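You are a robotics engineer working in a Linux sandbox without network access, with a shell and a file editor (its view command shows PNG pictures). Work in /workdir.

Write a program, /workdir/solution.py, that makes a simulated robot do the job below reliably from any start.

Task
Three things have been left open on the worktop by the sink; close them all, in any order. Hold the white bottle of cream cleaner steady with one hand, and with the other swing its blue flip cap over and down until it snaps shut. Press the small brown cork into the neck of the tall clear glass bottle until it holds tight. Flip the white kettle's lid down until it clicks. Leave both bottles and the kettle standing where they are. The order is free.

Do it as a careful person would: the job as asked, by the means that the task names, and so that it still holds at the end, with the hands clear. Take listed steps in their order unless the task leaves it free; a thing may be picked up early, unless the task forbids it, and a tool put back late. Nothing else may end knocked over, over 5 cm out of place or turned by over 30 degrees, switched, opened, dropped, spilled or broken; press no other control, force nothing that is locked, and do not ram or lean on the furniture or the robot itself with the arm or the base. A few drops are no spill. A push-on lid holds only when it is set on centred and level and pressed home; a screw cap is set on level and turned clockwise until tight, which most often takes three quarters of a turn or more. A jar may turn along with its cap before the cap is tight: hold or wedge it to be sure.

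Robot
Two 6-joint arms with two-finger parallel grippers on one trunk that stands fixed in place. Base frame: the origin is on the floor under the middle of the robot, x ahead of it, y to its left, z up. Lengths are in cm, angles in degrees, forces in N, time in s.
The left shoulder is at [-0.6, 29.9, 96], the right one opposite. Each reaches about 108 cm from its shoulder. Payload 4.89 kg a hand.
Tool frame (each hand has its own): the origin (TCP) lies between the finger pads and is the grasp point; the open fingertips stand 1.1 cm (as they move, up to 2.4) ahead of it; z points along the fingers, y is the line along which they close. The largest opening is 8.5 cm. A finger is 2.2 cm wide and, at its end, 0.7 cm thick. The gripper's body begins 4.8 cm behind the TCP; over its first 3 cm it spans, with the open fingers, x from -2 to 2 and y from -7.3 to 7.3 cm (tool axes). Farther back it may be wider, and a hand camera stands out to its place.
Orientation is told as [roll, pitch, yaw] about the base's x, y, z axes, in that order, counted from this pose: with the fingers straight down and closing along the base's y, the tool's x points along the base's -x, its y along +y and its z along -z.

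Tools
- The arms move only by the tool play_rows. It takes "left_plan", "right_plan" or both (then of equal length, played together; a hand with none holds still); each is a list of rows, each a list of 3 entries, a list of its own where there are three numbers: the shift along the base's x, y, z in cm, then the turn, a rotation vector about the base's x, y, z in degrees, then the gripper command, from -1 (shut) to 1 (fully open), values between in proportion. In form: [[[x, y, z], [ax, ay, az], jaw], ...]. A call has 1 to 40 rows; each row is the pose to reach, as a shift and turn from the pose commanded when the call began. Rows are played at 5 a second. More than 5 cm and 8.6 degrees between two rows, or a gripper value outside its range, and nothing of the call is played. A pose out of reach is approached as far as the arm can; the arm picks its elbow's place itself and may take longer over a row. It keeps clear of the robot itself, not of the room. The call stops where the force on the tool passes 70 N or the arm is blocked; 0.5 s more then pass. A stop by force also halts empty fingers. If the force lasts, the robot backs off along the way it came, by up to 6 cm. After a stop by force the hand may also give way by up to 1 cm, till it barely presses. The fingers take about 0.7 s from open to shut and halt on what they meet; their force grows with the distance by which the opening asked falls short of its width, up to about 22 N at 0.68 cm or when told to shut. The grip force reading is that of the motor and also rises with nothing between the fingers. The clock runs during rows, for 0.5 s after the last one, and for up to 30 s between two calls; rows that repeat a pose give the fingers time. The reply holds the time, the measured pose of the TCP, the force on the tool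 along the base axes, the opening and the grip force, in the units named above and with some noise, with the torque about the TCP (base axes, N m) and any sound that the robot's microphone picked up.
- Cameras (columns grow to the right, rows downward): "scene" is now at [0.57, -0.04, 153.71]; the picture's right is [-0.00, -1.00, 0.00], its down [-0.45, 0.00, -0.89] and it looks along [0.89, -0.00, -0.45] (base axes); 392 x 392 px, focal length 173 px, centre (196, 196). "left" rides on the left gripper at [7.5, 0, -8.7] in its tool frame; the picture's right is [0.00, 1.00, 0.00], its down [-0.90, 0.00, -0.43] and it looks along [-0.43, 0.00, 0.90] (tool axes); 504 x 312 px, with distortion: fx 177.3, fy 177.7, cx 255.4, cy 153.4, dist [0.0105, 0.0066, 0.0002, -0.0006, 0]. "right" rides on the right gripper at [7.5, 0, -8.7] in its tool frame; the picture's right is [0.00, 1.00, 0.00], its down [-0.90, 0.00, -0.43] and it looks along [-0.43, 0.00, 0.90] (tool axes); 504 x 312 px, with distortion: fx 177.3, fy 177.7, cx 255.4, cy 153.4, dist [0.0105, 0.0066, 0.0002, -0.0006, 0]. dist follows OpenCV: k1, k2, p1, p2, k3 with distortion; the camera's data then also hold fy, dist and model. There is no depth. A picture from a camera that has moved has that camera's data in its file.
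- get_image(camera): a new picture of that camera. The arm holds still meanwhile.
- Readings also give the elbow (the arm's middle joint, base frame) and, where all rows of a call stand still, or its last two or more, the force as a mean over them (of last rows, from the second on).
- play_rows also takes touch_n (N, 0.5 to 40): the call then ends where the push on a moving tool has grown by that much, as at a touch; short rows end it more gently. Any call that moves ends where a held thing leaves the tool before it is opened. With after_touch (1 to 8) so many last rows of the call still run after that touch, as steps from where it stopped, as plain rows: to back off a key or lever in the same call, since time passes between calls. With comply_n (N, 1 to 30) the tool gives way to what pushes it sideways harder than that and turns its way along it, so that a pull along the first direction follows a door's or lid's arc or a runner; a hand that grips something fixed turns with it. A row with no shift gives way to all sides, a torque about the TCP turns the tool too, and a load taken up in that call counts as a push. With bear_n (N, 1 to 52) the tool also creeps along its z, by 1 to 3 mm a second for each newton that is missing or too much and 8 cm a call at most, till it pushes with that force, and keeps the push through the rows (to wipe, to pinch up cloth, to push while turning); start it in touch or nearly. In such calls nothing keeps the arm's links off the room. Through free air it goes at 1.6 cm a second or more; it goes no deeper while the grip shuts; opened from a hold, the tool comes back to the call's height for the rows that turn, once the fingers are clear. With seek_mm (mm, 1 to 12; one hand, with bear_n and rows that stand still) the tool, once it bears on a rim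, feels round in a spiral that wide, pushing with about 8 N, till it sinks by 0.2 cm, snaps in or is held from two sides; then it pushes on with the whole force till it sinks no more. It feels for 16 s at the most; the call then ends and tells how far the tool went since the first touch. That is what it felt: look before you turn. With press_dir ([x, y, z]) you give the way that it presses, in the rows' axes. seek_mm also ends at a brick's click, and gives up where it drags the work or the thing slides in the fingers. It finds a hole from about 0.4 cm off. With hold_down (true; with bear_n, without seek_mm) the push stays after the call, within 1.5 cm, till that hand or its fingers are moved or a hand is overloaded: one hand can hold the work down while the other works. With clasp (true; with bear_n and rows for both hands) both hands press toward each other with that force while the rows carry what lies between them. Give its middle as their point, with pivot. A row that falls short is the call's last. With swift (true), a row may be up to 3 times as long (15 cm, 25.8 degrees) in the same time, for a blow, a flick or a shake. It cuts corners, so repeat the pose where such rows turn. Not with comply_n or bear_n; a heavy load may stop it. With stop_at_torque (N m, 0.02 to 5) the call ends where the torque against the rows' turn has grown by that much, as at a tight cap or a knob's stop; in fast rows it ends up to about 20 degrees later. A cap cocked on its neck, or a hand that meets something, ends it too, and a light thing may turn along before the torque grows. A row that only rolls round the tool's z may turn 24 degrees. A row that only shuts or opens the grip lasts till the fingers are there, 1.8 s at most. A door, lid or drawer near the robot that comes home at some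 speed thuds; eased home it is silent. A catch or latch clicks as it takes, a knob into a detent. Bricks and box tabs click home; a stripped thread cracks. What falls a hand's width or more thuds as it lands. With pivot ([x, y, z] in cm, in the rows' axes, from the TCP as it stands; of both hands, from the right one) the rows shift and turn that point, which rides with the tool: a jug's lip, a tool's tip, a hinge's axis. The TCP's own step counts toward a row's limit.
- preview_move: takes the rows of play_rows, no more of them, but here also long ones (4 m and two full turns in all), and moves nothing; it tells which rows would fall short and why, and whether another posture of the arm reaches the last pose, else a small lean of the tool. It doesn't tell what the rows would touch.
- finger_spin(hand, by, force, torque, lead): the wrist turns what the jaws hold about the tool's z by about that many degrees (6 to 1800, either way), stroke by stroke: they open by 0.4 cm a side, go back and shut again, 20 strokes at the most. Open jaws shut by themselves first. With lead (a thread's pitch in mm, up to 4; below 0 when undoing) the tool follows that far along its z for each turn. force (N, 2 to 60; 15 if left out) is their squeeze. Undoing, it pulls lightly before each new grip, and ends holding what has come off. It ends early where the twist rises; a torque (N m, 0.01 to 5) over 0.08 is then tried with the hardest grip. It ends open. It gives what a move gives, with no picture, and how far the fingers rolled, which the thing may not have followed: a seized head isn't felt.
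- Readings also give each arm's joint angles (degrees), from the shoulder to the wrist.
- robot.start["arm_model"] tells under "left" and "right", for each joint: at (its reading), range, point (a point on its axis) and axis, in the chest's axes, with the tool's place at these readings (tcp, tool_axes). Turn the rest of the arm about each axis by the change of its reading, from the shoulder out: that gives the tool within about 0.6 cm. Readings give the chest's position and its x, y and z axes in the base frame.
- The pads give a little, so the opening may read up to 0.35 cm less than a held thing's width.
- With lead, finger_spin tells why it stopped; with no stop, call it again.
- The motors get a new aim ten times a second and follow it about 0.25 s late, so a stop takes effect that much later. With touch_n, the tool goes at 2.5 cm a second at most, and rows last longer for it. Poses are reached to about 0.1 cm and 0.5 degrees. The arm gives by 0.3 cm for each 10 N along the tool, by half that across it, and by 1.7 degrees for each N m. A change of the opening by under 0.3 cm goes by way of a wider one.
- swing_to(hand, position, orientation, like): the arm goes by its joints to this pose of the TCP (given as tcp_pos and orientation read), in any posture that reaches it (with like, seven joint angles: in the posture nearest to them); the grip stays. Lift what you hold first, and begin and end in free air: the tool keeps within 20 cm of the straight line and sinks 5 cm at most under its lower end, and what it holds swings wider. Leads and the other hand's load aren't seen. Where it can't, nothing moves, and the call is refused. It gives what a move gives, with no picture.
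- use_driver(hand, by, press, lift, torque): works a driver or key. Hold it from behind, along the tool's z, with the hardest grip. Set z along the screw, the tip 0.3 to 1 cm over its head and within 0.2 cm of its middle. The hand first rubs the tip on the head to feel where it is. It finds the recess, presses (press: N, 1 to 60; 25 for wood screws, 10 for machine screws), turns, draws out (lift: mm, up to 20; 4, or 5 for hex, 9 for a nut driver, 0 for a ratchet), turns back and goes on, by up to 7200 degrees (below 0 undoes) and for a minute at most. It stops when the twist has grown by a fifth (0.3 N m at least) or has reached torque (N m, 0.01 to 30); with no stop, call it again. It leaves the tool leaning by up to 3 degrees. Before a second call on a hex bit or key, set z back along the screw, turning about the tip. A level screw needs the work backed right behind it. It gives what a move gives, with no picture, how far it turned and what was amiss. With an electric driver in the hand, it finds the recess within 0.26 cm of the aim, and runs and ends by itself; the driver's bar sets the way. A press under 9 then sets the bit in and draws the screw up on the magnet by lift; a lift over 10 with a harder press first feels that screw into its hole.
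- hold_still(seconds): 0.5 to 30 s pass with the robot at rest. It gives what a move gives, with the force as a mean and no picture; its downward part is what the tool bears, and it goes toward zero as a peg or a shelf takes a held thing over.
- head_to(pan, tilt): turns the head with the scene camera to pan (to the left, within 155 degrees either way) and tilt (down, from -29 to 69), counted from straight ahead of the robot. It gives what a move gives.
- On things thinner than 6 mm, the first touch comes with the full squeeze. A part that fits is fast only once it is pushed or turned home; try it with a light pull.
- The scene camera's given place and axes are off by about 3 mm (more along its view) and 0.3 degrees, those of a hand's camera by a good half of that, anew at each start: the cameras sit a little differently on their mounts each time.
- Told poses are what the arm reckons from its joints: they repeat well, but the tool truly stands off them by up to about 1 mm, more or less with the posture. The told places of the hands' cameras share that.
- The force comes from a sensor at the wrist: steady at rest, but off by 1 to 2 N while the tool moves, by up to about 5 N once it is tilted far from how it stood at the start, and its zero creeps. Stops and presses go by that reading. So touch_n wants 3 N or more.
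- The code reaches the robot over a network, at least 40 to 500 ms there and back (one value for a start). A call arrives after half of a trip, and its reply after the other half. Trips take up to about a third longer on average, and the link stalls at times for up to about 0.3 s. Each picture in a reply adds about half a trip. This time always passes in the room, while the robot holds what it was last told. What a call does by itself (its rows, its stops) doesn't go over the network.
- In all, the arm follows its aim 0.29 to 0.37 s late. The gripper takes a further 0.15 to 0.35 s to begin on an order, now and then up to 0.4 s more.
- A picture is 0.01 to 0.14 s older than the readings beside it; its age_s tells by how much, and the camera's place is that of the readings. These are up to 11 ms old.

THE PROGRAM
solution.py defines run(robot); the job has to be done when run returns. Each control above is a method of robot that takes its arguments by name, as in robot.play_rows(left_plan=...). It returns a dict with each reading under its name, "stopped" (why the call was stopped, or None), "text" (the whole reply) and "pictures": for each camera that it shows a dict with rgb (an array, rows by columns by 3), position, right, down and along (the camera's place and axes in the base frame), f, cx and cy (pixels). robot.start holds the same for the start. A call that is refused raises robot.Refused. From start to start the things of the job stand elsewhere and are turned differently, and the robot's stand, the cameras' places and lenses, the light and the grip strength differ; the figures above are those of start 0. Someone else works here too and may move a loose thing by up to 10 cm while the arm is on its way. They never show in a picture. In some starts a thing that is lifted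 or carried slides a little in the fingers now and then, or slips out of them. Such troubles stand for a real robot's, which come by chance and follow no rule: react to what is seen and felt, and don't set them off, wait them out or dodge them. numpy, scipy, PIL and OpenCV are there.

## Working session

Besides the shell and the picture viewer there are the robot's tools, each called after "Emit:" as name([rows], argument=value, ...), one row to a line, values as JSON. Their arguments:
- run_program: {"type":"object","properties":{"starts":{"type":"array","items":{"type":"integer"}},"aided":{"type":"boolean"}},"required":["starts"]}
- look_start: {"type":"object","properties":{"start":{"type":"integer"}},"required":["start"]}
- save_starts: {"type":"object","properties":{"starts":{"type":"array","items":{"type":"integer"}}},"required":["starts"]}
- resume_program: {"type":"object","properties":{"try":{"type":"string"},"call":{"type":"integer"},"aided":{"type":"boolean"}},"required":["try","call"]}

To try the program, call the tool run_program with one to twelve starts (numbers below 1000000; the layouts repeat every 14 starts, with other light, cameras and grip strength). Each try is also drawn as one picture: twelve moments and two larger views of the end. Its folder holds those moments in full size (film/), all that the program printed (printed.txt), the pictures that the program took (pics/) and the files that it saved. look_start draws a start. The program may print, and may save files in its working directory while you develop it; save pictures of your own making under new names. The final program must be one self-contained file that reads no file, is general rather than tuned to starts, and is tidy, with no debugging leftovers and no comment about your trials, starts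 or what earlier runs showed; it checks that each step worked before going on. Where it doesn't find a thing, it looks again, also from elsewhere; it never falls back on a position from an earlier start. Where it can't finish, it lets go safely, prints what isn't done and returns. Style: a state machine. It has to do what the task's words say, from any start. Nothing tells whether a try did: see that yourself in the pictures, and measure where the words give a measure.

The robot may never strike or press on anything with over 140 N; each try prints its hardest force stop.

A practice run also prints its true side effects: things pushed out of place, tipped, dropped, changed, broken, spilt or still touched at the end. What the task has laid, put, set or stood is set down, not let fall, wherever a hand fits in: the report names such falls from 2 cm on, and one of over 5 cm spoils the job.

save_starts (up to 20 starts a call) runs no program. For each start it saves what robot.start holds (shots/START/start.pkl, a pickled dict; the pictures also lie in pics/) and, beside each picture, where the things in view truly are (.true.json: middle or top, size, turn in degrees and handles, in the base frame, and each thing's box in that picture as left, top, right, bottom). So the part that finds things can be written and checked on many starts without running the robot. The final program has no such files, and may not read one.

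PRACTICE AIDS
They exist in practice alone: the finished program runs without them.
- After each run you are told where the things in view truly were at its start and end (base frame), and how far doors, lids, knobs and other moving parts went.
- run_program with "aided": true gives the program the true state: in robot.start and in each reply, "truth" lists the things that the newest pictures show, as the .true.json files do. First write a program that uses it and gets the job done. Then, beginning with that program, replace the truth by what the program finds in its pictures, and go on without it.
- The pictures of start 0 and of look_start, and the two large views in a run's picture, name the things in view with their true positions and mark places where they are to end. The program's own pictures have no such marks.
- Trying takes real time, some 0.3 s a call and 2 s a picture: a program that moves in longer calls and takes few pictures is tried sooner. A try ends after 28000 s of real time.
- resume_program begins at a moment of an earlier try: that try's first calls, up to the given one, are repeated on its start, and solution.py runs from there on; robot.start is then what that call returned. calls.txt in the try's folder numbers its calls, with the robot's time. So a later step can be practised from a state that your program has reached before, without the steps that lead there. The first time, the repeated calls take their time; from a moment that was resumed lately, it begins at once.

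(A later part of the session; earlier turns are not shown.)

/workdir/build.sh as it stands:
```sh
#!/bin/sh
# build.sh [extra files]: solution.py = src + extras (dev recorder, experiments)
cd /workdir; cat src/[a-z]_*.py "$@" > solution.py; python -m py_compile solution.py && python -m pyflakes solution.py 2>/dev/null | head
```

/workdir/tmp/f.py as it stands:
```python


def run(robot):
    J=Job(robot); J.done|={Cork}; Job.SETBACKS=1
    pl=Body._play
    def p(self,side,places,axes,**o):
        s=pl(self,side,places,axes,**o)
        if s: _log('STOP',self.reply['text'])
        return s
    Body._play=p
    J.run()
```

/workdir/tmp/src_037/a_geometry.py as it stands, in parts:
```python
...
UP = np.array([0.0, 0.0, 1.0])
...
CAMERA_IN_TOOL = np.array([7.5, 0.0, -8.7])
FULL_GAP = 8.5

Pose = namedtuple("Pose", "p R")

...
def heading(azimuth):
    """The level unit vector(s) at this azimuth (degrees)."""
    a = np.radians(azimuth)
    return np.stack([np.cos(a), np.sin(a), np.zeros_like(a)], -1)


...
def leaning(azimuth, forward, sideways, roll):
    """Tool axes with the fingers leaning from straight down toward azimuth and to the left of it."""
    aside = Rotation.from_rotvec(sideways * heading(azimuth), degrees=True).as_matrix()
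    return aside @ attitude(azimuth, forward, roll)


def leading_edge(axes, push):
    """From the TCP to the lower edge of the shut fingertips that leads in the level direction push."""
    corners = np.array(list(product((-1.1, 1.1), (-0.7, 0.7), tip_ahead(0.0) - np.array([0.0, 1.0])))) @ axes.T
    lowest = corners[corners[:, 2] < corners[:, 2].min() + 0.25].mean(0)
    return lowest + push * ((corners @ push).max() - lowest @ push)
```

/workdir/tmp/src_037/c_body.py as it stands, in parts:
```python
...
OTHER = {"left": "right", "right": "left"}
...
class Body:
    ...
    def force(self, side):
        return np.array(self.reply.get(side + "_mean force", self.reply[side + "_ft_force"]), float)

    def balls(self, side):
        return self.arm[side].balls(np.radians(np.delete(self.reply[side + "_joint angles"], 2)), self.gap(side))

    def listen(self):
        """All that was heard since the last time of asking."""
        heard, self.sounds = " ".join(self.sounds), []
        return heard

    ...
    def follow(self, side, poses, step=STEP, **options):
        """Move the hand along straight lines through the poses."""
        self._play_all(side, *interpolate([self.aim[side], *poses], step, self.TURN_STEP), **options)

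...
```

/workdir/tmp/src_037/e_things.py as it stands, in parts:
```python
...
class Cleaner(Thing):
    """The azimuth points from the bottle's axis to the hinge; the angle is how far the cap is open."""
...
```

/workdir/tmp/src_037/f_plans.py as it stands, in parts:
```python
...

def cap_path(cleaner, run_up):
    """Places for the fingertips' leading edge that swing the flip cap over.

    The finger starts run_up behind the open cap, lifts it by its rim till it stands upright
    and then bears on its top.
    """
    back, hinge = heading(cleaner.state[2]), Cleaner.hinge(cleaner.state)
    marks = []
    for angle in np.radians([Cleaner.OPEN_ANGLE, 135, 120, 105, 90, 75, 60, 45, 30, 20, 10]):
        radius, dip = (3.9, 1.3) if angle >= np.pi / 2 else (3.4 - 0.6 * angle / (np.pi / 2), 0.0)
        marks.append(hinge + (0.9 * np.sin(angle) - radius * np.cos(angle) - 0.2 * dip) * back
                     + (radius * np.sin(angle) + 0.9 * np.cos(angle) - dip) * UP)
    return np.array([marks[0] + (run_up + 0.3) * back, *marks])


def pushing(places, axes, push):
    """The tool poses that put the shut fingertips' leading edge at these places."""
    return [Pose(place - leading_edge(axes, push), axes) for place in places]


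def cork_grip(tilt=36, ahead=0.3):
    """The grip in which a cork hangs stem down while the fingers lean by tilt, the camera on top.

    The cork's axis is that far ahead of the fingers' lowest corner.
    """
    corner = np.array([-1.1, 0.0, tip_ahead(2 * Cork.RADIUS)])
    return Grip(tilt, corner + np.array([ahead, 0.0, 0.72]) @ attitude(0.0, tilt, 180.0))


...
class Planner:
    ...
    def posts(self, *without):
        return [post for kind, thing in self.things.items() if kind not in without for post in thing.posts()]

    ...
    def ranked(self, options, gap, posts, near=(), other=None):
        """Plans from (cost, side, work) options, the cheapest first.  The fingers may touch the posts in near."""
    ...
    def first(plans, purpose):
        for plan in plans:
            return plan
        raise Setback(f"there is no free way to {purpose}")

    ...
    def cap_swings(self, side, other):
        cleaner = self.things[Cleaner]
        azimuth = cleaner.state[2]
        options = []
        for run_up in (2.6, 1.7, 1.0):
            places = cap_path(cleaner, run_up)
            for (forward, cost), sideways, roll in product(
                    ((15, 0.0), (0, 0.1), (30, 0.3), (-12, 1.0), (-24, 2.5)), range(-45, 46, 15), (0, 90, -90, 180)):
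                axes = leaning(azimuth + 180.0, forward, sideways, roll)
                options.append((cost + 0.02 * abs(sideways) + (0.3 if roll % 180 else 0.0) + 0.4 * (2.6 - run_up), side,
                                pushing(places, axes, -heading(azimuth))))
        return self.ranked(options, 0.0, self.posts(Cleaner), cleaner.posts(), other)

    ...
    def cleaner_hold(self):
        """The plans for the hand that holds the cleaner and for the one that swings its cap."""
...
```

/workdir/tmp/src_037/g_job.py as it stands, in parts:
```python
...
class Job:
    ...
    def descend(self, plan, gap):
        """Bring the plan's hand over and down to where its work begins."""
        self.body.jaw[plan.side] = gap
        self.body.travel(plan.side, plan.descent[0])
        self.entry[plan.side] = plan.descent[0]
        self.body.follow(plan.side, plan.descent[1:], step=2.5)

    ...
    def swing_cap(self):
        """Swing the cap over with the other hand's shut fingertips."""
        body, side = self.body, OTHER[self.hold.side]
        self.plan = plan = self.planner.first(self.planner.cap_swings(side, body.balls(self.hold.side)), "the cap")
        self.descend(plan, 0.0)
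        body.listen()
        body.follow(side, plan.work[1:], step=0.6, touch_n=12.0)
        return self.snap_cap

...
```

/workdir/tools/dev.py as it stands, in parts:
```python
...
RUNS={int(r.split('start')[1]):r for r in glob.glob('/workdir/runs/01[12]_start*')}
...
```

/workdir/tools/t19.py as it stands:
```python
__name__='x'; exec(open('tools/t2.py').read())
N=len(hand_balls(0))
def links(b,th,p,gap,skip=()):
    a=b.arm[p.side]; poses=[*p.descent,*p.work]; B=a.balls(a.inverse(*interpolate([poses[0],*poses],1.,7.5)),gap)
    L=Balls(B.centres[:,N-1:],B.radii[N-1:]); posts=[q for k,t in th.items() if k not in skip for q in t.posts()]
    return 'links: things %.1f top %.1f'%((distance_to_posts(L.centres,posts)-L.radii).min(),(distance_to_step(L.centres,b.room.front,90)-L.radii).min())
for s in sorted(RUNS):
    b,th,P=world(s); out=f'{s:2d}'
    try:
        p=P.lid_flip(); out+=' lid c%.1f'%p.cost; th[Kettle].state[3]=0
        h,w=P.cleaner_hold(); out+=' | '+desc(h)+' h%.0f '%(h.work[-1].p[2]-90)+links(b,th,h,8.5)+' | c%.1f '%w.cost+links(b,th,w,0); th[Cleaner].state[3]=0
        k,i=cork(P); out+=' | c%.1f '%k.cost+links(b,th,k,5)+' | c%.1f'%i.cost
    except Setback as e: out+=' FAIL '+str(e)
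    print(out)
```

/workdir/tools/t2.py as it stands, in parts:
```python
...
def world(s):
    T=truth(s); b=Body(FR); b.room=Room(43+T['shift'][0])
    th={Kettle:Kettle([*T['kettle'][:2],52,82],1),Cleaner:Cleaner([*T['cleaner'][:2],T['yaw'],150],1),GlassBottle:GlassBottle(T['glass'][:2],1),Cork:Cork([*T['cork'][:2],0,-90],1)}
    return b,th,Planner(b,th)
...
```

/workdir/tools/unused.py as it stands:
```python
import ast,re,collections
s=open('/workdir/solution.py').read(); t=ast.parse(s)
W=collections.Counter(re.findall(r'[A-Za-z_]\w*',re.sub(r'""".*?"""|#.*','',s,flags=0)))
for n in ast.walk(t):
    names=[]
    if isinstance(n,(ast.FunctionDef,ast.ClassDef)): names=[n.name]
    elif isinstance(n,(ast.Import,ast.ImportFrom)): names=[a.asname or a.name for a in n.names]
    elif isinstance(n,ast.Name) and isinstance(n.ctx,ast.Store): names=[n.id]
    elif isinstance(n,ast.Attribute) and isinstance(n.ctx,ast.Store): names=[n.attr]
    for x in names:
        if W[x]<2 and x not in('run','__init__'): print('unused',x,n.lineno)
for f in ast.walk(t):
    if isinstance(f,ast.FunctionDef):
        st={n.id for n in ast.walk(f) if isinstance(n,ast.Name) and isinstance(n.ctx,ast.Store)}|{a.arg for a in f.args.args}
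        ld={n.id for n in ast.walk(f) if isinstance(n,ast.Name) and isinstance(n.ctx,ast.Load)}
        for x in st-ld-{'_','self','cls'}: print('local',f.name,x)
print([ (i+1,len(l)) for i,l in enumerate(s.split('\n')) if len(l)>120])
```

```bash
cd /workdir && python - <<'E'
p='src/f_plans.py'; s=open(p).read()
a=s.index('def cap_path('); b=s.index('def pushing(')
s=s[:a]+'''def cap_path(cleaner, run_up, forward):
    """Places for the fingertips' leading edge that swing the flip cap over.

    The finger starts run_up behind the open cap, lifts it by its rim till it stands upright
    and then bears on its top.  If it leans backward, its face meets the rim ahead of its tip.
    """
    back, hinge = heading(cleaner.state[2]), Cleaner.hinge(cleaner.state)
    under_rim = 1.3 * (UP + (0.2 + 0.7 * np.tan(np.radians(min(forward, 0)))) * back)
    marks = []
    for angle in np.radians([Cleaner.OPEN_ANGLE, 135, 120, 105, 90, 75, 60, 45, 30, 20, 10]):
        radius, dip = (3.9, under_rim) if angle >= np.pi / 2 else (3.4 - 0.6 * angle / (np.pi / 2), 0.0)
        marks.append(hinge - dip + (0.9 * np.sin(angle) - radius * np.cos(angle)) * back
                     + (radius * np.sin(angle) + 0.9 * np.cos(angle)) * UP)
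    return np.array([marks[0] + (run_up + 0.3) * back, *marks])


'''+s[b:]
old=s[s.index('        for run_up in (2.6, 1.7, 1.0):'):s.index('        return self.ranked(options, 0.0, self.posts(Cleaner), cleaner.posts(), other)')]
new='''        for run_up, (forward, cost) in product((2.6, 1.7, 1.0),
                                               ((15, 0.0), (0, 0.1), (30, 0.3), (-12, 1.0), (-24, 2.5))):
            places = cap_path(cleaner, run_up, forward)
            for sideways, roll in product(range(-45, 46, 15), (0, 90, -90, 180)):
                axes = leaning(azimuth + 180.0, forward, sideways, roll)
                options.append((cost + 0.02 * abs(sideways) + (0.3 if roll % 180 else 0.0) + 0.4 * (2.6 - run_up), side,
                                pushing(places, axes, -heading(azimuth))))
'''
s=s.replace(old,new)
open(p,'w').write(s)
E
cat > exp/swing.py <<'E'


# ---- experiment: the cap's swing mark by mark, with forces; OFFS[start] shifts the belief along the hinge direction
def run(robot):
    J=Job(robot); b=J.body; J.done|={Kettle,Cork}; Job.SETBACKS=1
    rng=np.random.default_rng(int(robot.start['pictures']['scene']['rgb'].sum()))
    def swing_cap():
        side=OTHER[J.hold.side]; c=J.things[Cleaner]; back=heading(c.state[2])
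        T={t['name']:t for t in robot.get_image(camera='scene')['truth']}.get('cream cleaner')
        e=(c.place-np.array(T['centre']))@back if T else np.nan
        off=float(rng.choice(OFFS)); c.state[:2]+=off*back[:2]
        J.plan=plan=J.planner.first(J.planner.cap_swings(side,b.balls(J.hold.side)),'the cap')
        z=plan.work[0].R[:,2]
        J.descend(plan,0.0); b.listen(); f0=b.force(side); F=[]
        for pose in plan.work[1:]:
            b.follow(side,[pose],step=0.6,touch_n=20.0); F.append(np.linalg.norm(b.force(side)-f0))
        print('lean %.0f belief err %.2f + %.2f'%(np.degrees(np.arctan2(-z@back,-z[2])),e,off),'F',np.round(F).astype(int))
        return J.snap_cap
    J.swing_cap=swing_cap
    J.run()
E
(cat exp/swing.py; echo "OFFS=[0.0]") > tmp/f.py; ./build.sh exp/rec.py tmp/f.py; python tools/t19.py
```

```text
 0 lid c0.0 | l c0.5 az-58 t62 r0 h10 links: things 10.2 top 5.6 | c0.7 links: things 12.1 top 27.6 | c0.1 links: things 14.8 top 13.2 | c0.1
 1 lid c0.0 | l c0.8 az-30 t44 r0 h13 links: things 13.8 top 22.2 | c5.2 links: things 7.6 top 30.0 | c0.1 links: things 15.4 top 16.3 | c0.1
 2 lid c0.0 | l c0.5 az-42 t62 r0 h10 links: things 2.8 top 5.7 | c1.1 links: things 15.1 top 27.2 | c0.5 links: things 15.2 top 13.4 | c0.1
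 3 lid c0.0 | r c0.5 az87 t62 r0 h10 links: things 3.1 top 10.8 | c0.6 links: things 17.2 top 30.6 | c0.1 links: things 14.9 top 16.3 | c0.1
 4 lid c0.0 | r c0.5 az71 t62 r0 h10 links: things 13.1 top 12.2 | c0.3 links: things 17.9 top 33.8 | c0.1 links: things 14.7 top 15.5 | c0.1
 5 lid c0.0 | r c0.5 az85 t72 r0 h10 links: things 7.5 top 1.9 | c0.3 links: things 18.0 top 36.5 | c0.1 links: things 3.3 top 13.4 | c0.1
 6 lid c0.0 | l c0.5 az-116 t62 r0 h10 links: things 13.0 top 15.8 | c8.5 links: things 11.3 top 27.6 | c0.1 links: things 19.0 top 16.0 | c0.1
 7 lid c0.0 | l c0.7 az-47 t52 r0 h13 links: things 14.8 top 17.3 | c7.8 links: things 4.7 top 23.0 | c0.1 links: things 18.3 top 16.3 | c0.1
 8 lid c0.0 | l c0.5 az-89 t62 r0 h10 links: things 10.7 top 8.5 | c0.5 links: things 15.6 top 33.2 | c0.1 links: things 19.0 top 16.3 | c0.1
 9 lid c0.0 | l c1.4 az21 t52 r-0 h10 links: things 9.3 top 13.0 | c6.4 links: things 12.7 top 34.1 | c0.1 links: things 15.6 top 16.1 | c0.1
10 lid c0.0 | l c0.6 az-11 t62 r-0 h13 links: things 14.0 top 9.1 | c0.3 links: things 11.7 top 23.8 | c0.1 links: things 19.0 top 16.4 | c0.1
11 lid c0.0 | r c0.6 az6 t62 r0 h10 links: things 5.6 top 5.8 | c3.0 links: things 3.5 top 30.3 | c0.1 links: things 19.0 top 16.3 | c0.1
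12 lid c0.0 | l c0.5 az2 t72 r-0 h10 links: things 5.0 top 2.5 | c0.3 links: things 11.0 top 33.4 | c0.5 links: things 5.8 top 18.2 | c0.2
13 lid c0.0 | r c4.5 az130 t44 r0 h13 links: things 0.7 top 24.8 | c0.9 links: things 6.9 top 30.8 | c0.1 links: things 19.0 top 16.1 | c0.1
```

Emit:
run_program(starts=[155,161,6,9,11], aided=true)

```text
start 155: the program ran to its end; ended at 81 s after 43 calls; force stops 0; side effects: none; picture: runs/040_start155/film.png
truly, at the start (base frame, cm): cream cleaner middle [53.6, 23.5, 100.3], turned -30.0 degrees; cream cleaner flip lid middle [55.6, 26.9, 111.4], turned to 150.0 degrees (shut 0.0, open 150.0); tall glass bottle middle [68.9, 13.6, 107.5], turned -83.0 degrees; kettle lid middle [63.8, -38.7, 121.4], turned to 81.9 degrees (shut 0.0, open 82.0)
truly, at the end (base frame, cm): cream cleaner middle [53.6, 23.4, 100.3], turned -30.0 degrees; cream cleaner flip lid middle [53.6, 23.4, 111.0], turned to -0.0 degrees (shut 0.0, open 150.0); tall glass bottle middle [68.9, 13.6, 107.5], turned -83.0 degrees; kettle lid middle [63.8, -38.7, 121.4], turned to 81.9 degrees (shut 0.0, open 82.0)
truly, parts that move: cream cleaner flip lid turns from 0 (shut) to 150 (open) degrees: 150 at the start, -0 to 150 on the way, -0 at the end; kettle lid turns from 0 (shut) to 82 (open) degrees: 81.9 at the start, 81.9 to 81.9 on the way, 81.9 at the end
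lean -24 belief err -0.07 + 0.00 F [7 7 4 1 1 1 1 1 1 1 2]

start 161: the program ran to its end; ended at 76 s after 42 calls; force stops 0; side effects: none; picture: runs/040_start161/film.png
truly, at the start (base frame, cm): cream cleaner middle [60.5, 23.7, 100.3], turned -47.0 degrees; cream cleaner flip lid middle [63.4, 26.4, 111.4], turned to 150.0 degrees (shut 0.0, open 150.0); tall glass bottle middle [69.4, 12.6, 107.5], turned -116.0 degrees; kettle lid middle [63.8, -38.7, 121.4], turned to 81.9 degrees (shut 0.0, open 82.0)
truly, at the end (base frame, cm): cream cleaner middle [60.5, 23.7, 100.3], turned -47.0 degrees; cream cleaner flip lid middle [60.5, 23.7, 111.0], turned to -0.0 degrees (shut 0.0, open 150.0); tall glass bottle middle [69.4, 12.6, 107.5], turned -116.0 degrees; kettle lid middle [63.8, -38.7, 121.4], turned to 81.9 degrees (shut 0.0, open 82.0)
truly, parts that move: cream cleaner flip lid turns from 0 (shut) to 150 (open) degrees: 150 at the start, -0 to 150 on the way, -0 at the end; kettle lid turns from 0 (shut) to 82 (open) degrees: 81.9 at the start, 81.9 to 81.9 on the way, 81.9 at the end
lean -25 belief err -0.00 + 0.00 F [8 7 1 1 1 1 1 1 1 1 1]

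start 6: the program ran to its end; ended at 101 s after 42 calls; force stops 0; side effects: none; picture: runs/040_start6/film.png
truly, at the start (base frame, cm): cream cleaner middle [50.7, 4.0, 100.3], turned -116.0 degrees; cream cleaner flip lid middle [54.2, 2.2, 111.4], turned to 150.0 degrees (shut 0.0, open 150.0); tall glass bottle middle [61.4, -0.8, 107.5], turned 105.0 degrees; kettle lid middle [63.8, -43.7, 121.4], turned to 81.9 degrees (shut 0.0, open 82.0)
truly, at the end (base frame, cm): cream cleaner middle [50.7, 4.0, 100.3], turned -116.0 degrees; cream cleaner flip lid middle [50.7, 4.0, 111.0], turned to -0.0 degrees (shut 0.0, open 150.0); tall glass bottle middle [61.4, -0.8, 107.5], turned 105.0 degrees; kettle lid middle [63.8, -43.7, 121.4], turned to 81.9 degrees (shut 0.0, open 82.0)
truly, parts that move: cream cleaner flip lid turns from 0 (shut) to 150 (open) degrees: 150 at the start, -0 to 150 on the way, -0 at the end; kettle lid turns from 0 (shut) to 82 (open) degrees: 81.9 at the start, 81.9 to 81.9 on the way, 81.9 at the end
lean -0 belief err -0.00 + 0.00 F [11 13  1  1  1  1  1  1  1  1  1]

start 9: the program ran to its end; ended at 98 s after 45 calls; force stops 0; side effects: none; picture: runs/040_start9/film.png
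truly, at the start (base frame, cm): cream cleaner middle [72.3, -10.6, 100.3], turned -159.0 degrees; cream cleaner flip lid middle [73.7, -14.3, 111.4], turned to 150.0 degrees (shut 0.0, open 150.0); tall glass bottle middle [72.1, 39.0, 107.5], turned -43.0 degrees; kettle lid middle [68.8, -33.7, 121.4], turned to 81.9 degrees (shut 0.0, open 82.0)
truly, at the end (base frame, cm): cream cleaner middle [72.3, -10.5, 100.3], turned -158.0 degrees; cream cleaner flip lid middle [72.3, -10.5, 111.0], turned to -0.0 degrees (shut 0.0, open 150.0); tall glass bottle middle [72.1, 39.0, 107.5], turned -43.0 degrees; kettle lid middle [68.8, -33.7, 121.4], turned to 81.9 degrees (shut 0.0, open 82.0)
truly, parts that move: cream cleaner flip lid turns from 0 (shut) to 150 (open) degrees: 150 at the start, -0 to 150 on the way, -0 at the end; kettle lid turns from 0 (shut) to 82 (open) degrees: 81.9 at the start, 81.9 to 81.9 on the way, 81.9 at the end; kettle switch turns from 0 (shut) to 14 (open) degrees: -0 at the start, -0 to -0 on the way, -0 at the end
lean -12 belief err -0.00 + 0.00 F [3 4 1 1 0 1 0 0 1 0 0]

start 11: the program ran to its end; ended at 82 s after 42 calls; force stops 0; side effects: none; picture: runs/040_start11/film.png
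truly, at the start (base frame, cm): cream cleaner middle [67.7, -1.4, 100.3], turned -174.0 degrees; cream cleaner flip lid middle [68.1, -5.3, 111.4], turned to 150.0 degrees (shut 0.0, open 150.0); tall glass bottle middle [49.5, 9.4, 107.5], turned 169.0 degrees; kettle lid middle [63.8, -38.7, 121.4], turned to 81.9 degrees (shut 0.0, open 82.0)
truly, at the end (base frame, cm): cream cleaner middle [67.7, -1.4, 100.3], turned -174.0 degrees; cream cleaner flip lid middle [67.7, -1.4, 111.0], turned to -0.0 degrees (shut 0.0, open 150.0); tall glass bottle middle [49.5, 9.4, 107.5], turned 169.0 degrees; kettle lid middle [63.8, -38.7, 121.4], turned to 81.9 degrees (shut 0.0, open 82.0)
truly, parts that move: cream cleaner flip lid turns from 0 (shut) to 150 (open) degrees: 150 at the start, -0 to 150 on the way, -0 at the end; kettle lid turns from 0 (shut) to 82 (open) degrees: 81.9 at the start, 81.9 to 81.9 on the way, 81.9 at the end
lean -12 belief err -0.00 + 0.00 F [6 5 1 1 1 1 1 1 1 1 0]
```

```bash
cd /workdir && for r in runs/040_*; do echo $r; grep -E "plan the cap" $r/log.txt; done; grep swing_cap runs/040_start6/log.txt | cut -c1-150 | head -8; cat > tools/t20.py <<'E'
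__name__='x'; exec(open('tools/t2.py').read())
for s in sorted(RUNS):
    b,th,P=world(s); th[Kettle].state[3]=0
    h,w=P.cleaner_hold(); az=th[Cleaner].state[2]
    best=min(((np.abs(leaning(az+180,f,sw,r)-w.work[0].R).max(),f,sw,r) for f in (15,0,30,-12,-24) for sw in range(-45,46,15) for r in (0,90,-90,180)))
    print(s,h.side,'c%.1f'%w.cost,'fwd %d side %d roll %d'%best[1:],'runup %.1f'%np.linalg.norm(w.work[0].p-w.work[1].p))
E
python tools/t20.py
```

```text
runs/040_start11
   plan the cap l c3.0 az-84 t12 r180 [-13.18  11.14  19.18]
runs/040_start155
   plan the cap r c5.1 az60 t24 r-180 [ -9.98 -14.    19.1 ]
runs/040_start161
   plan the cap r c7.6 az72 t28 r33 [ -9.62 -12.42  19.03]
runs/040_start6
   plan the cap r c8.4 az63 t45 r-0 [-1.26 -2.53 19.04]
runs/040_start9
   plan the cap r c8.3 az-69 t12 r180 [-13.27  -3.76  19.18]
  56.6 swing_cap r n16  [55.72, -2.89, 132.08] err [ 0.02  0.03 -0.  ] F [ 0.7 -0.6 -0.5] gap 0.0 31.4  
  59.5 swing_cap r n9  [56.99, -0.38, 113.04] err [ 0.03  0.01 -0.01] F [ 0.4 -1.5 -0.2] gap 0.0 31.7  
  61.1 swing_cap r n3 {'touch_n': 20.0} [56.06, 0.06, 113.39] err [ 0.26 -0.13  0.34] F [ 9.  -5.8  4.6] gap 0.0 31.7  
  62.4 swing_cap r n2 {'touch_n': 20.0} [55.49, 0.3, 114.02] err [ 0.08 -0.08  0.02] F [10.9 -6.3  6. ] gap 0.0 30.9  
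  63.9 swing_cap r n2 {'touch_n': 20.0} [54.56, 0.82, 114.51] err [-0.26  0.14 -0.29] F [ 0.6 -1.8 -0.7] gap 0.0 31.1  
  65.2 swing_cap r n2 {'touch_n': 20.0} [54.06, 1.12, 115.35] err [ 0.    0.06 -0.06] F [ 0.9 -1.6 -0.7] gap 0.0 31.8  
  66.7 swing_cap r n2 {'touch_n': 20.0} [53.22, 1.52, 115.76] err [ 0.04  0.02 -0.01] F [ 0.3 -2.  -0.4] gap 0.0 30.8  
  68.1 swing_cap r n2 {'touch_n': 20.0} [52.75, 1.72, 116.18] err [ 0.04 -0.01 -0.03] F [ 0.6 -1.6 -1.1] gap 0.0 31.2  
0 left c0.7 fwd 15 side 0 roll 0 runup 2.9
1 left c5.2 fwd -24 side 0 roll 0 runup 2.9
2 left c1.1 fwd 15 side 15 roll 0 runup 2.9
3 right c0.6 fwd 15 side 0 roll 0 runup 2.9
4 right c0.3 fwd 30 side 0 roll 0 runup 2.9
5 right c0.3 fwd 30 side 0 roll 0 runup 2.9
6 left c8.5 fwd 0 side -45 roll 90 runup 1.3
7 left c7.8 fwd -24 side -15 roll 180 runup 2.0
8 left c0.5 fwd 15 side 0 roll 0 runup 2.9
9 left c6.4 fwd -12 side 0 roll 0 runup 1.3
10 left c0.3 fwd 30 side 0 roll 180 runup 2.9
11 right c3.0 fwd -12 side 0 roll 0 runup 2.9
12 left c0.3 fwd 30 side 0 roll 0 runup 2.9
13 right c0.9 fwd 15 side 0 roll 180 runup 2.9
```

```bash
cd /workdir && python - <<'E'
p='src/f_plans.py'; s=open(p).read()
a=s.index('def cap_path('); b=s.index('def cork_grip(')
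s=s[:a]+'''def cap_path(cleaner, run_up, axes):
    """Places for the fingertips' leading edge that swing the flip cap over, with the tool at these axes.

    The finger starts run_up behind the open cap, lifts it by its rim till it stands upright and
    then bears on its top.  Where its lean or its taper overhangs the tip, the rim is met sooner.
    """
    back, hinge = heading(cleaner.state[2]), Cleaner.hinge(cleaner.state)
    overhang = max(axes[:, 2] @ back + FINGER_TAPER * abs(axes[:, 1] @ back), 0.0) / -axes[2, 2]
    angles = np.radians([Cleaner.OPEN_ANGLE, 135, 120, 105, 90, 75, 60, 45, 30, 20, 10])[:, None]
    lifting = angles >= np.pi / 2
    radii = np.where(lifting, 3.9, 3.4 - 0.6 * angles / (np.pi / 2))
    marks = (hinge + (0.9 * np.sin(angles) - radii * np.cos(angles)) * back
             + (radii * np.sin(angles) + 0.9 * np.cos(angles)) * UP
             - 1.3 * lifting * (UP + (0.2 - 0.7 * overhang) * back))
    return np.array([marks[0] + (run_up + 0.3) * back, *marks])


def pushing(places, axes, push):
    """The tool poses that put the shut fingertips' leading edge at these places."""
    return [Pose(place, axes) for place in places - leading_edge(axes, push)]


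'''+s[b:]
old=s[s.index('        for run_up, (forward, cost) in product((2.6, 1.7, 1.0),'):s.index('        return self.ranked(options, 0.0, self.posts(Cleaner), cleaner.posts(), other)')]
new='''        for run_up, (forward, cost), sideways, roll in product(
                (2.6, 1.7, 1.0), ((15, 0.0), (0, 0.1), (30, 0.3), (-12, 1.0), (-24, 2.5)),
                range(-45, 46, 15), (0, 90, -90, 180)):
            axes = leaning(azimuth + 180.0, forward, sideways, roll)
            options.append((cost + 0.02 * abs(sideways) + (0.3 if roll % 180 else 0.0) + 0.4 * (2.6 - run_up), side,
                            pushing(cap_path(cleaner, run_up, axes), axes, -heading(azimuth))))
'''
s=s.replace(old,new)
open(p,'w').write(s)
p='src/a_geometry.py'; s=open(p).read()
s=s.replace("FULL_GAP = 8.5\n","FULL_GAP = 8.5\nFINGER_TAPER = 0.25                 # how much thicker a finger gets with each cm from its tip\n")
open(p,'w').write(s)
p='src/g_job.py'; s=open(p).read()
s=s.replace("step=0.6, touch_n=12.0)","step=0.6, touch_n=15.0)")
open(p,'w').write(s)
E
./build.sh; python tools/unused.py; time python tools/t20.py; (cat exp/swing.py; echo "OFFS=[0.3]") > tmp/f.py; ./build.sh exp/rec.py tmp/f.py
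```

```text
local updated views
[]
0 left c0.7 fwd 15 side 0 roll 0 runup 2.9
1 left c5.2 fwd -24 side 0 roll 0 runup 2.9
2 left c1.1 fwd 15 side 15 roll 0 runup 2.9
3 right c0.6 fwd 15 side 0 roll 0 runup 2.9
4 right c0.3 fwd 30 side 0 roll 0 runup 2.9
5 right c0.3 fwd 30 side 0 roll 0 runup 2.9
6 left c10.4 fwd 0 side -45 roll 90 runup 1.3
7 left c7.8 fwd -24 side -15 roll 180 runup 2.0
8 left c0.5 fwd 15 side 0 roll 0 runup 2.9
9 left c6.4 fwd -12 side 0 roll 0 runup 1.3
10 left c0.3 fwd 30 side 0 roll 180 runup 2.9
11 right c3.0 fwd -12 side 0 roll 0 runup 2.9
12 left c0.3 fwd 30 side 0 roll 0 runup 2.9
13 right c0.9 fwd 15 side 0 roll 0 runup 2.9
real	0m30.230s
user	0m29.934s
sys	0m0.111s
```

Emit:
run_program(starts=[1,6,7,9], aided=true)

```text
start 1: the program ran to its end; ended at 90 s after 43 calls; force stops 0; side effects: none; picture: runs/041_start1/film.png
truly, at the start (base frame, cm): cream cleaner middle [53.6, 23.5, 100.3], turned -30.0 degrees; cream cleaner flip lid middle [55.6, 26.9, 111.4], turned to 150.0 degrees (shut 0.0, open 150.0); tall glass bottle middle [68.9, 13.6, 107.5], turned -83.0 degrees; kettle lid middle [63.8, -38.7, 121.4], turned to 81.9 degrees (shut 0.0, open 82.0)
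truly, at the end (base frame, cm): cream cleaner middle [53.6, 23.4, 100.3], turned -30.0 degrees; cream cleaner flip lid middle [53.6, 23.4, 111.0], turned to -0.0 degrees (shut 0.0, open 150.0); tall glass bottle middle [68.9, 13.6, 107.5], turned -83.0 degrees; kettle lid middle [63.8, -38.7, 121.4], turned to 81.9 degrees (shut 0.0, open 82.0)
truly, parts that move: cream cleaner flip lid turns from 0 (shut) to 150 (open) degrees: 150 at the start, -0 to 150 on the way, -0 at the end; kettle lid turns from 0 (shut) to 82 (open) degrees: 81.9 at the start, 81.9 to 81.9 on the way, 81.9 at the end
lean -24 belief err 0.02 + 0.30 F [1 1 2 4 1 1 0 1 1 1 1]

start 6: the program ran to its end; ended at 105 s after 42 calls; force stops 0; side effects: none; picture: runs/041_start6/film.png
truly, at the start (base frame, cm): cream cleaner middle [50.7, 4.0, 100.3], turned -116.0 degrees; cream cleaner flip lid middle [54.2, 2.2, 111.4], turned to 150.0 degrees (shut 0.0, open 150.0); tall glass bottle middle [61.4, -0.8, 107.5], turned 105.0 degrees; kettle lid middle [63.8, -43.7, 121.4], turned to 81.9 degrees (shut 0.0, open 82.0)
truly, at the end (base frame, cm): cream cleaner middle [50.7, 4.0, 100.3], turned -116.0 degrees; cream cleaner flip lid middle [50.7, 4.0, 111.0], turned to -0.0 degrees (shut 0.0, open 150.0); tall glass bottle middle [61.4, -0.8, 107.5], turned 105.0 degrees; kettle lid middle [63.8, -43.7, 121.4], turned to 81.9 degrees (shut 0.0, open 82.0)
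truly, parts that move: cream cleaner flip lid turns from 0 (shut) to 150 (open) degrees: 150 at the start, -0 to 150 on the way, -0 at the end; kettle lid turns from 0 (shut) to 82 (open) degrees: 81.9 at the start, 81.9 to 81.9 on the way, 81.9 at the end
lean 21 belief err -0.03 + 0.30 F [4 4 1 1 0 1 2 0 0 1 1]

start 7: the program ran to its end; ended at 79 s after 42 calls; force stops 0; side effects: none; picture: runs/041_start7/film.png
truly, at the start (base frame, cm): cream cleaner middle [60.5, 23.7, 100.3], turned -47.0 degrees; cream cleaner flip lid middle [63.4, 26.4, 111.4], turned to 150.0 degrees (shut 0.0, open 150.0); tall glass bottle middle [69.4, 12.6, 107.5], turned -116.0 degrees; kettle lid middle [63.8, -38.7, 121.4], turned to 81.9 degrees (shut 0.0, open 82.0)
truly, at the end (base frame, cm): cream cleaner middle [60.5, 23.7, 100.3], turned -47.0 degrees; cream cleaner flip lid middle [60.5, 23.7, 111.0], turned to -0.0 degrees (shut 0.0, open 150.0); tall glass bottle middle [69.4, 12.6, 107.5], turned -116.0 degrees; kettle lid middle [63.8, -38.7, 121.4], turned to 81.9 degrees (shut 0.0, open 82.0)
truly, parts that move: cream cleaner flip lid turns from 0 (shut) to 150 (open) degrees: 150 at the start, -0 to 150 on the way, -0 at the end; kettle lid turns from 0 (shut) to 82 (open) degrees: 81.9 at the start, 81.9 to 81.9 on the way, 81.9 at the end
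lean -25 belief err -0.03 + 0.30 F [3 1 1 1 1 1 1 1 1 1 1]

start 9: the program ran to its end; ended at 98 s after 45 calls; force stops 0; side effects: none; picture: runs/041_start9/film.png
truly, at the start (base frame, cm): cream cleaner middle [72.3, -10.6, 100.3], turned -159.0 degrees; cream cleaner flip lid middle [73.7, -14.3, 111.4], turned to 150.0 degrees (shut 0.0, open 150.0); tall glass bottle middle [72.1, 39.0, 107.5], turned -43.0 degrees; kettle lid middle [68.8, -33.7, 121.4], turned to 81.9 degrees (shut 0.0, open 82.0)
truly, at the end (base frame, cm): cream cleaner middle [72.3, -10.5, 100.3], turned -158.0 degrees; cream cleaner flip lid middle [72.3, -10.5, 111.0], turned to -0.0 degrees (shut 0.0, open 150.0); tall glass bottle middle [72.1, 39.0, 107.5], turned -43.0 degrees; kettle lid middle [68.8, -33.7, 121.4], turned to 81.9 degrees (shut 0.0, open 82.0)
truly, parts that move: cream cleaner flip lid turns from 0 (shut) to 150 (open) degrees: 150 at the start, -0 to 150 on the way, -0 at the end; kettle lid turns from 0 (shut) to 82 (open) degrees: 81.9 at the start, 81.9 to 81.9 on the way, 81.9 at the end; kettle switch turns from 0 (shut) to 14 (open) degrees: -0 at the start, -0 to -0 on the way, -0 at the end
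lean -12 belief err -0.01 + 0.30 F [1 1 0 0 0 1 1 0 1 0 0]
```

```bash
cd /workdir && (cat exp/swing.py; echo "OFFS=[-0.15]") > tmp/f.py; ./build.sh exp/rec.py tmp/f.py; grep "plan the cap" runs/041_*/log.txt
```

```text
runs/041_start1/log.txt:   plan the cap r c5.2 az60 t24 r-180 [ -9.96 -14.01  19.1 ]
runs/041_start6/log.txt:   plan the cap r c11.3 az84 t47 r15 [-0.29 -2.91 18.98]
runs/041_start7/log.txt:   plan the cap r c9.0 az72 t28 r33 [ -9.61 -12.42  19.03]
runs/041_start9/log.txt:   plan the cap r c11.0 az-69 t12 r180 [-13.29  -3.71  19.18]
```

Emit:
run_program(starts=[15,20,34,21,13], aided=true)

```text
start 15: the program ran to its end; ended at 73 s after 43 calls; force stops 0; side effects: none; picture: runs/042_start15/film.png
truly, at the start (base frame, cm): cream cleaner middle [53.6, 23.5, 100.3], turned -30.0 degrees; cream cleaner flip lid middle [55.6, 26.9, 111.4], turned to 150.0 degrees (shut 0.0, open 150.0); tall glass bottle middle [68.9, 13.6, 107.5], turned -83.0 degrees; kettle lid middle [63.8, -38.7, 121.4], turned to 81.9 degrees (shut 0.0, open 82.0)
truly, at the end (base frame, cm): cream cleaner middle [53.6, 23.5, 100.3], turned -30.0 degrees; cream cleaner flip lid middle [53.6, 23.5, 111.0], turned to -0.0 degrees (shut 0.0, open 150.0); tall glass bottle middle [68.9, 13.6, 107.5], turned -83.0 degrees; kettle lid middle [63.8, -38.7, 121.4], turned to 81.9 degrees (shut 0.0, open 82.0)
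truly, parts that move: cream cleaner flip lid turns from 0 (shut) to 150 (open) degrees: 150 at the start, -0 to 150 on the way, -0 at the end; kettle lid turns from 0 (shut) to 82 (open) degrees: 81.9 at the start, 81.9 to 81.9 on the way, 81.9 at the end
lean -24 belief err -0.04 + -0.15 F [ 9 10  7  1  1  1  1  1  1  1  1]

start 20: the program ran to its end; ended at 109 s after 42 calls; force stops 0; side effects: none; picture: runs/042_start20/film.png
truly, at the start (base frame, cm): cream cleaner middle [50.7, 4.0, 100.3], turned -116.0 degrees; cream cleaner flip lid middle [54.2, 2.2, 111.4], turned to 150.0 degrees (shut 0.0, open 150.0); tall glass bottle middle [61.4, -0.8, 107.5], turned 105.0 degrees; kettle lid middle [63.8, -43.7, 121.4], turned to 81.9 degrees (shut 0.0, open 82.0)
truly, at the end (base frame, cm): cream cleaner middle [50.6, 4.0, 100.3], turned -117.0 degrees; cream cleaner flip lid middle [50.5, 4.0, 111.0], turned to -0.0 degrees (shut 0.0, open 150.0); tall glass bottle middle [61.4, -0.8, 107.5], turned 105.0 degrees; kettle lid middle [63.8, -43.7, 121.4], turned to 81.9 degrees (shut 0.0, open 82.0)
truly, parts that move: cream cleaner flip lid turns from 0 (shut) to 150 (open) degrees: 150 at the start, -0 to 150 on the way, -0 at the end; kettle lid turns from 0 (shut) to 82 (open) degrees: 81.9 at the start, 81.9 to 81.9 on the way, 81.9 at the end
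lean 0 belief err -0.03 + -0.15 F [ 8 11  0  0  1  1  0  1  0  0  1]

start 34: the program ran to its end; ended at 97 s after 42 calls; force stops 0; side effects: none; picture: runs/042_start34/film.png
truly, at the start (base frame, cm): cream cleaner middle [50.7, 4.0, 100.3], turned -116.0 degrees; cream cleaner flip lid middle [54.2, 2.2, 111.4], turned to 150.0 degrees (shut 0.0, open 150.0); tall glass bottle middle [61.4, -0.8, 107.5], turned 105.0 degrees; kettle lid middle [63.8, -43.7, 121.4], turned to 81.9 degrees (shut 0.0, open 82.0)
truly, at the end (base frame, cm): cream cleaner middle [50.7, 4.0, 100.3], turned -116.0 degrees; cream cleaner flip lid middle [50.7, 4.0, 111.0], turned to -0.0 degrees (shut 0.0, open 150.0); tall glass bottle middle [61.4, -0.8, 107.5], turned 105.0 degrees; kettle lid middle [63.8, -43.7, 121.4], turned to 81.9 degrees (shut 0.0, open 82.0)
truly, parts that move: cream cleaner flip lid turns from 0 (shut) to 150 (open) degrees: 150 at the start, -0 to 150 on the way, -0 at the end; kettle lid turns from 0 (shut) to 82 (open) degrees: 81.9 at the start, 81.9 to 81.9 on the way, 81.9 at the end
lean -0 belief err -0.02 + -0.15 F [10  1  0  0  0  0  1  0  0  0  0]

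start 21: the program ran to its end; ended at 84 s after 42 calls; force stops 0; side effects: none; picture: runs/042_start21/film.png
truly, at the start (base frame, cm): cream cleaner middle [60.5, 23.7, 100.3], turned -47.0 degrees; cream cleaner flip lid middle [63.4, 26.4, 111.4], turned to 150.0 degrees (shut 0.0, open 150.0); tall glass bottle middle [69.4, 12.6, 107.5], turned -116.0 degrees; kettle lid middle [63.8, -38.7, 121.4], turned to 81.9 degrees (shut 0.0, open 82.0)
truly, at the end (base frame, cm): cream cleaner middle [60.5, 23.7, 100.3], turned -47.0 degrees; cream cleaner flip lid middle [60.5, 23.6, 111.0], turned to -0.0 degrees (shut 0.0, open 150.0); tall glass bottle middle [69.4, 12.6, 107.5], turned -116.0 degrees; kettle lid middle [63.8, -38.7, 121.4], turned to 81.9 degrees (shut 0.0, open 82.0)
truly, parts that move: cream cleaner flip lid turns from 0 (shut) to 150 (open) degrees: 150 at the start, -0 to 150 on the way, -0 at the end; kettle lid turns from 0 (shut) to 82 (open) degrees: 81.9 at the start, 81.9 to 81.9 on the way, 81.9 at the end
lean -24 belief err -0.03 + -0.15 F [6 5 2 1 1 0 1 1 1 1 1]

start 13: the program ran to its end; ended at 88 s after 43 calls; force stops 0; side effects: none; picture: runs/042_start13/film.png
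truly, at the start (base frame, cm): cream cleaner middle [64.9, 1.8, 100.3], turned -50.0 degrees; cream cleaner flip lid middle [67.9, 4.3, 111.4], turned to 150.0 degrees (shut 0.0, open 150.0); tall glass bottle middle [61.3, 18.4, 107.5], turned 101.0 degrees; kettle lid middle [68.8, -33.7, 121.4], turned to 81.9 degrees (shut 0.0, open 82.0)
truly, at the end (base frame, cm): cream cleaner middle [64.9, 1.8, 100.3], turned -50.0 degrees; cream cleaner flip lid middle [64.9, 1.8, 111.0], turned to -0.0 degrees (shut 0.0, open 150.0); tall glass bottle middle [61.3, 18.4, 107.5], turned 101.0 degrees; kettle lid middle [68.8, -33.7, 121.4], turned to 81.9 degrees (shut 0.0, open 82.0)
truly, parts that move: cream cleaner flip lid turns from 0 (shut) to 150 (open) degrees: 150 at the start, -0 to 150 on the way, -0 at the end; kettle lid turns from 0 (shut) to 82 (open) degrees: 81.9 at the start, 81.9 to 81.9 on the way, 81.9 at the end; kettle switch turns from 0 (shut) to 14 (open) degrees: -0 at the start, -0 to -0 on the way, -0 at the end
lean 31 belief err -0.03 + -0.15 F [1 1 1 1 0 1 1 0 1 1 1]
```

```bash
cd /workdir && ./build.sh && python tools/unused.py; md5sum solution.py; cp solution.py tmp/final_043.py
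```

```text
local updated views
[]
2907e9ee826be58c8123381f277f3050  solution.py
```

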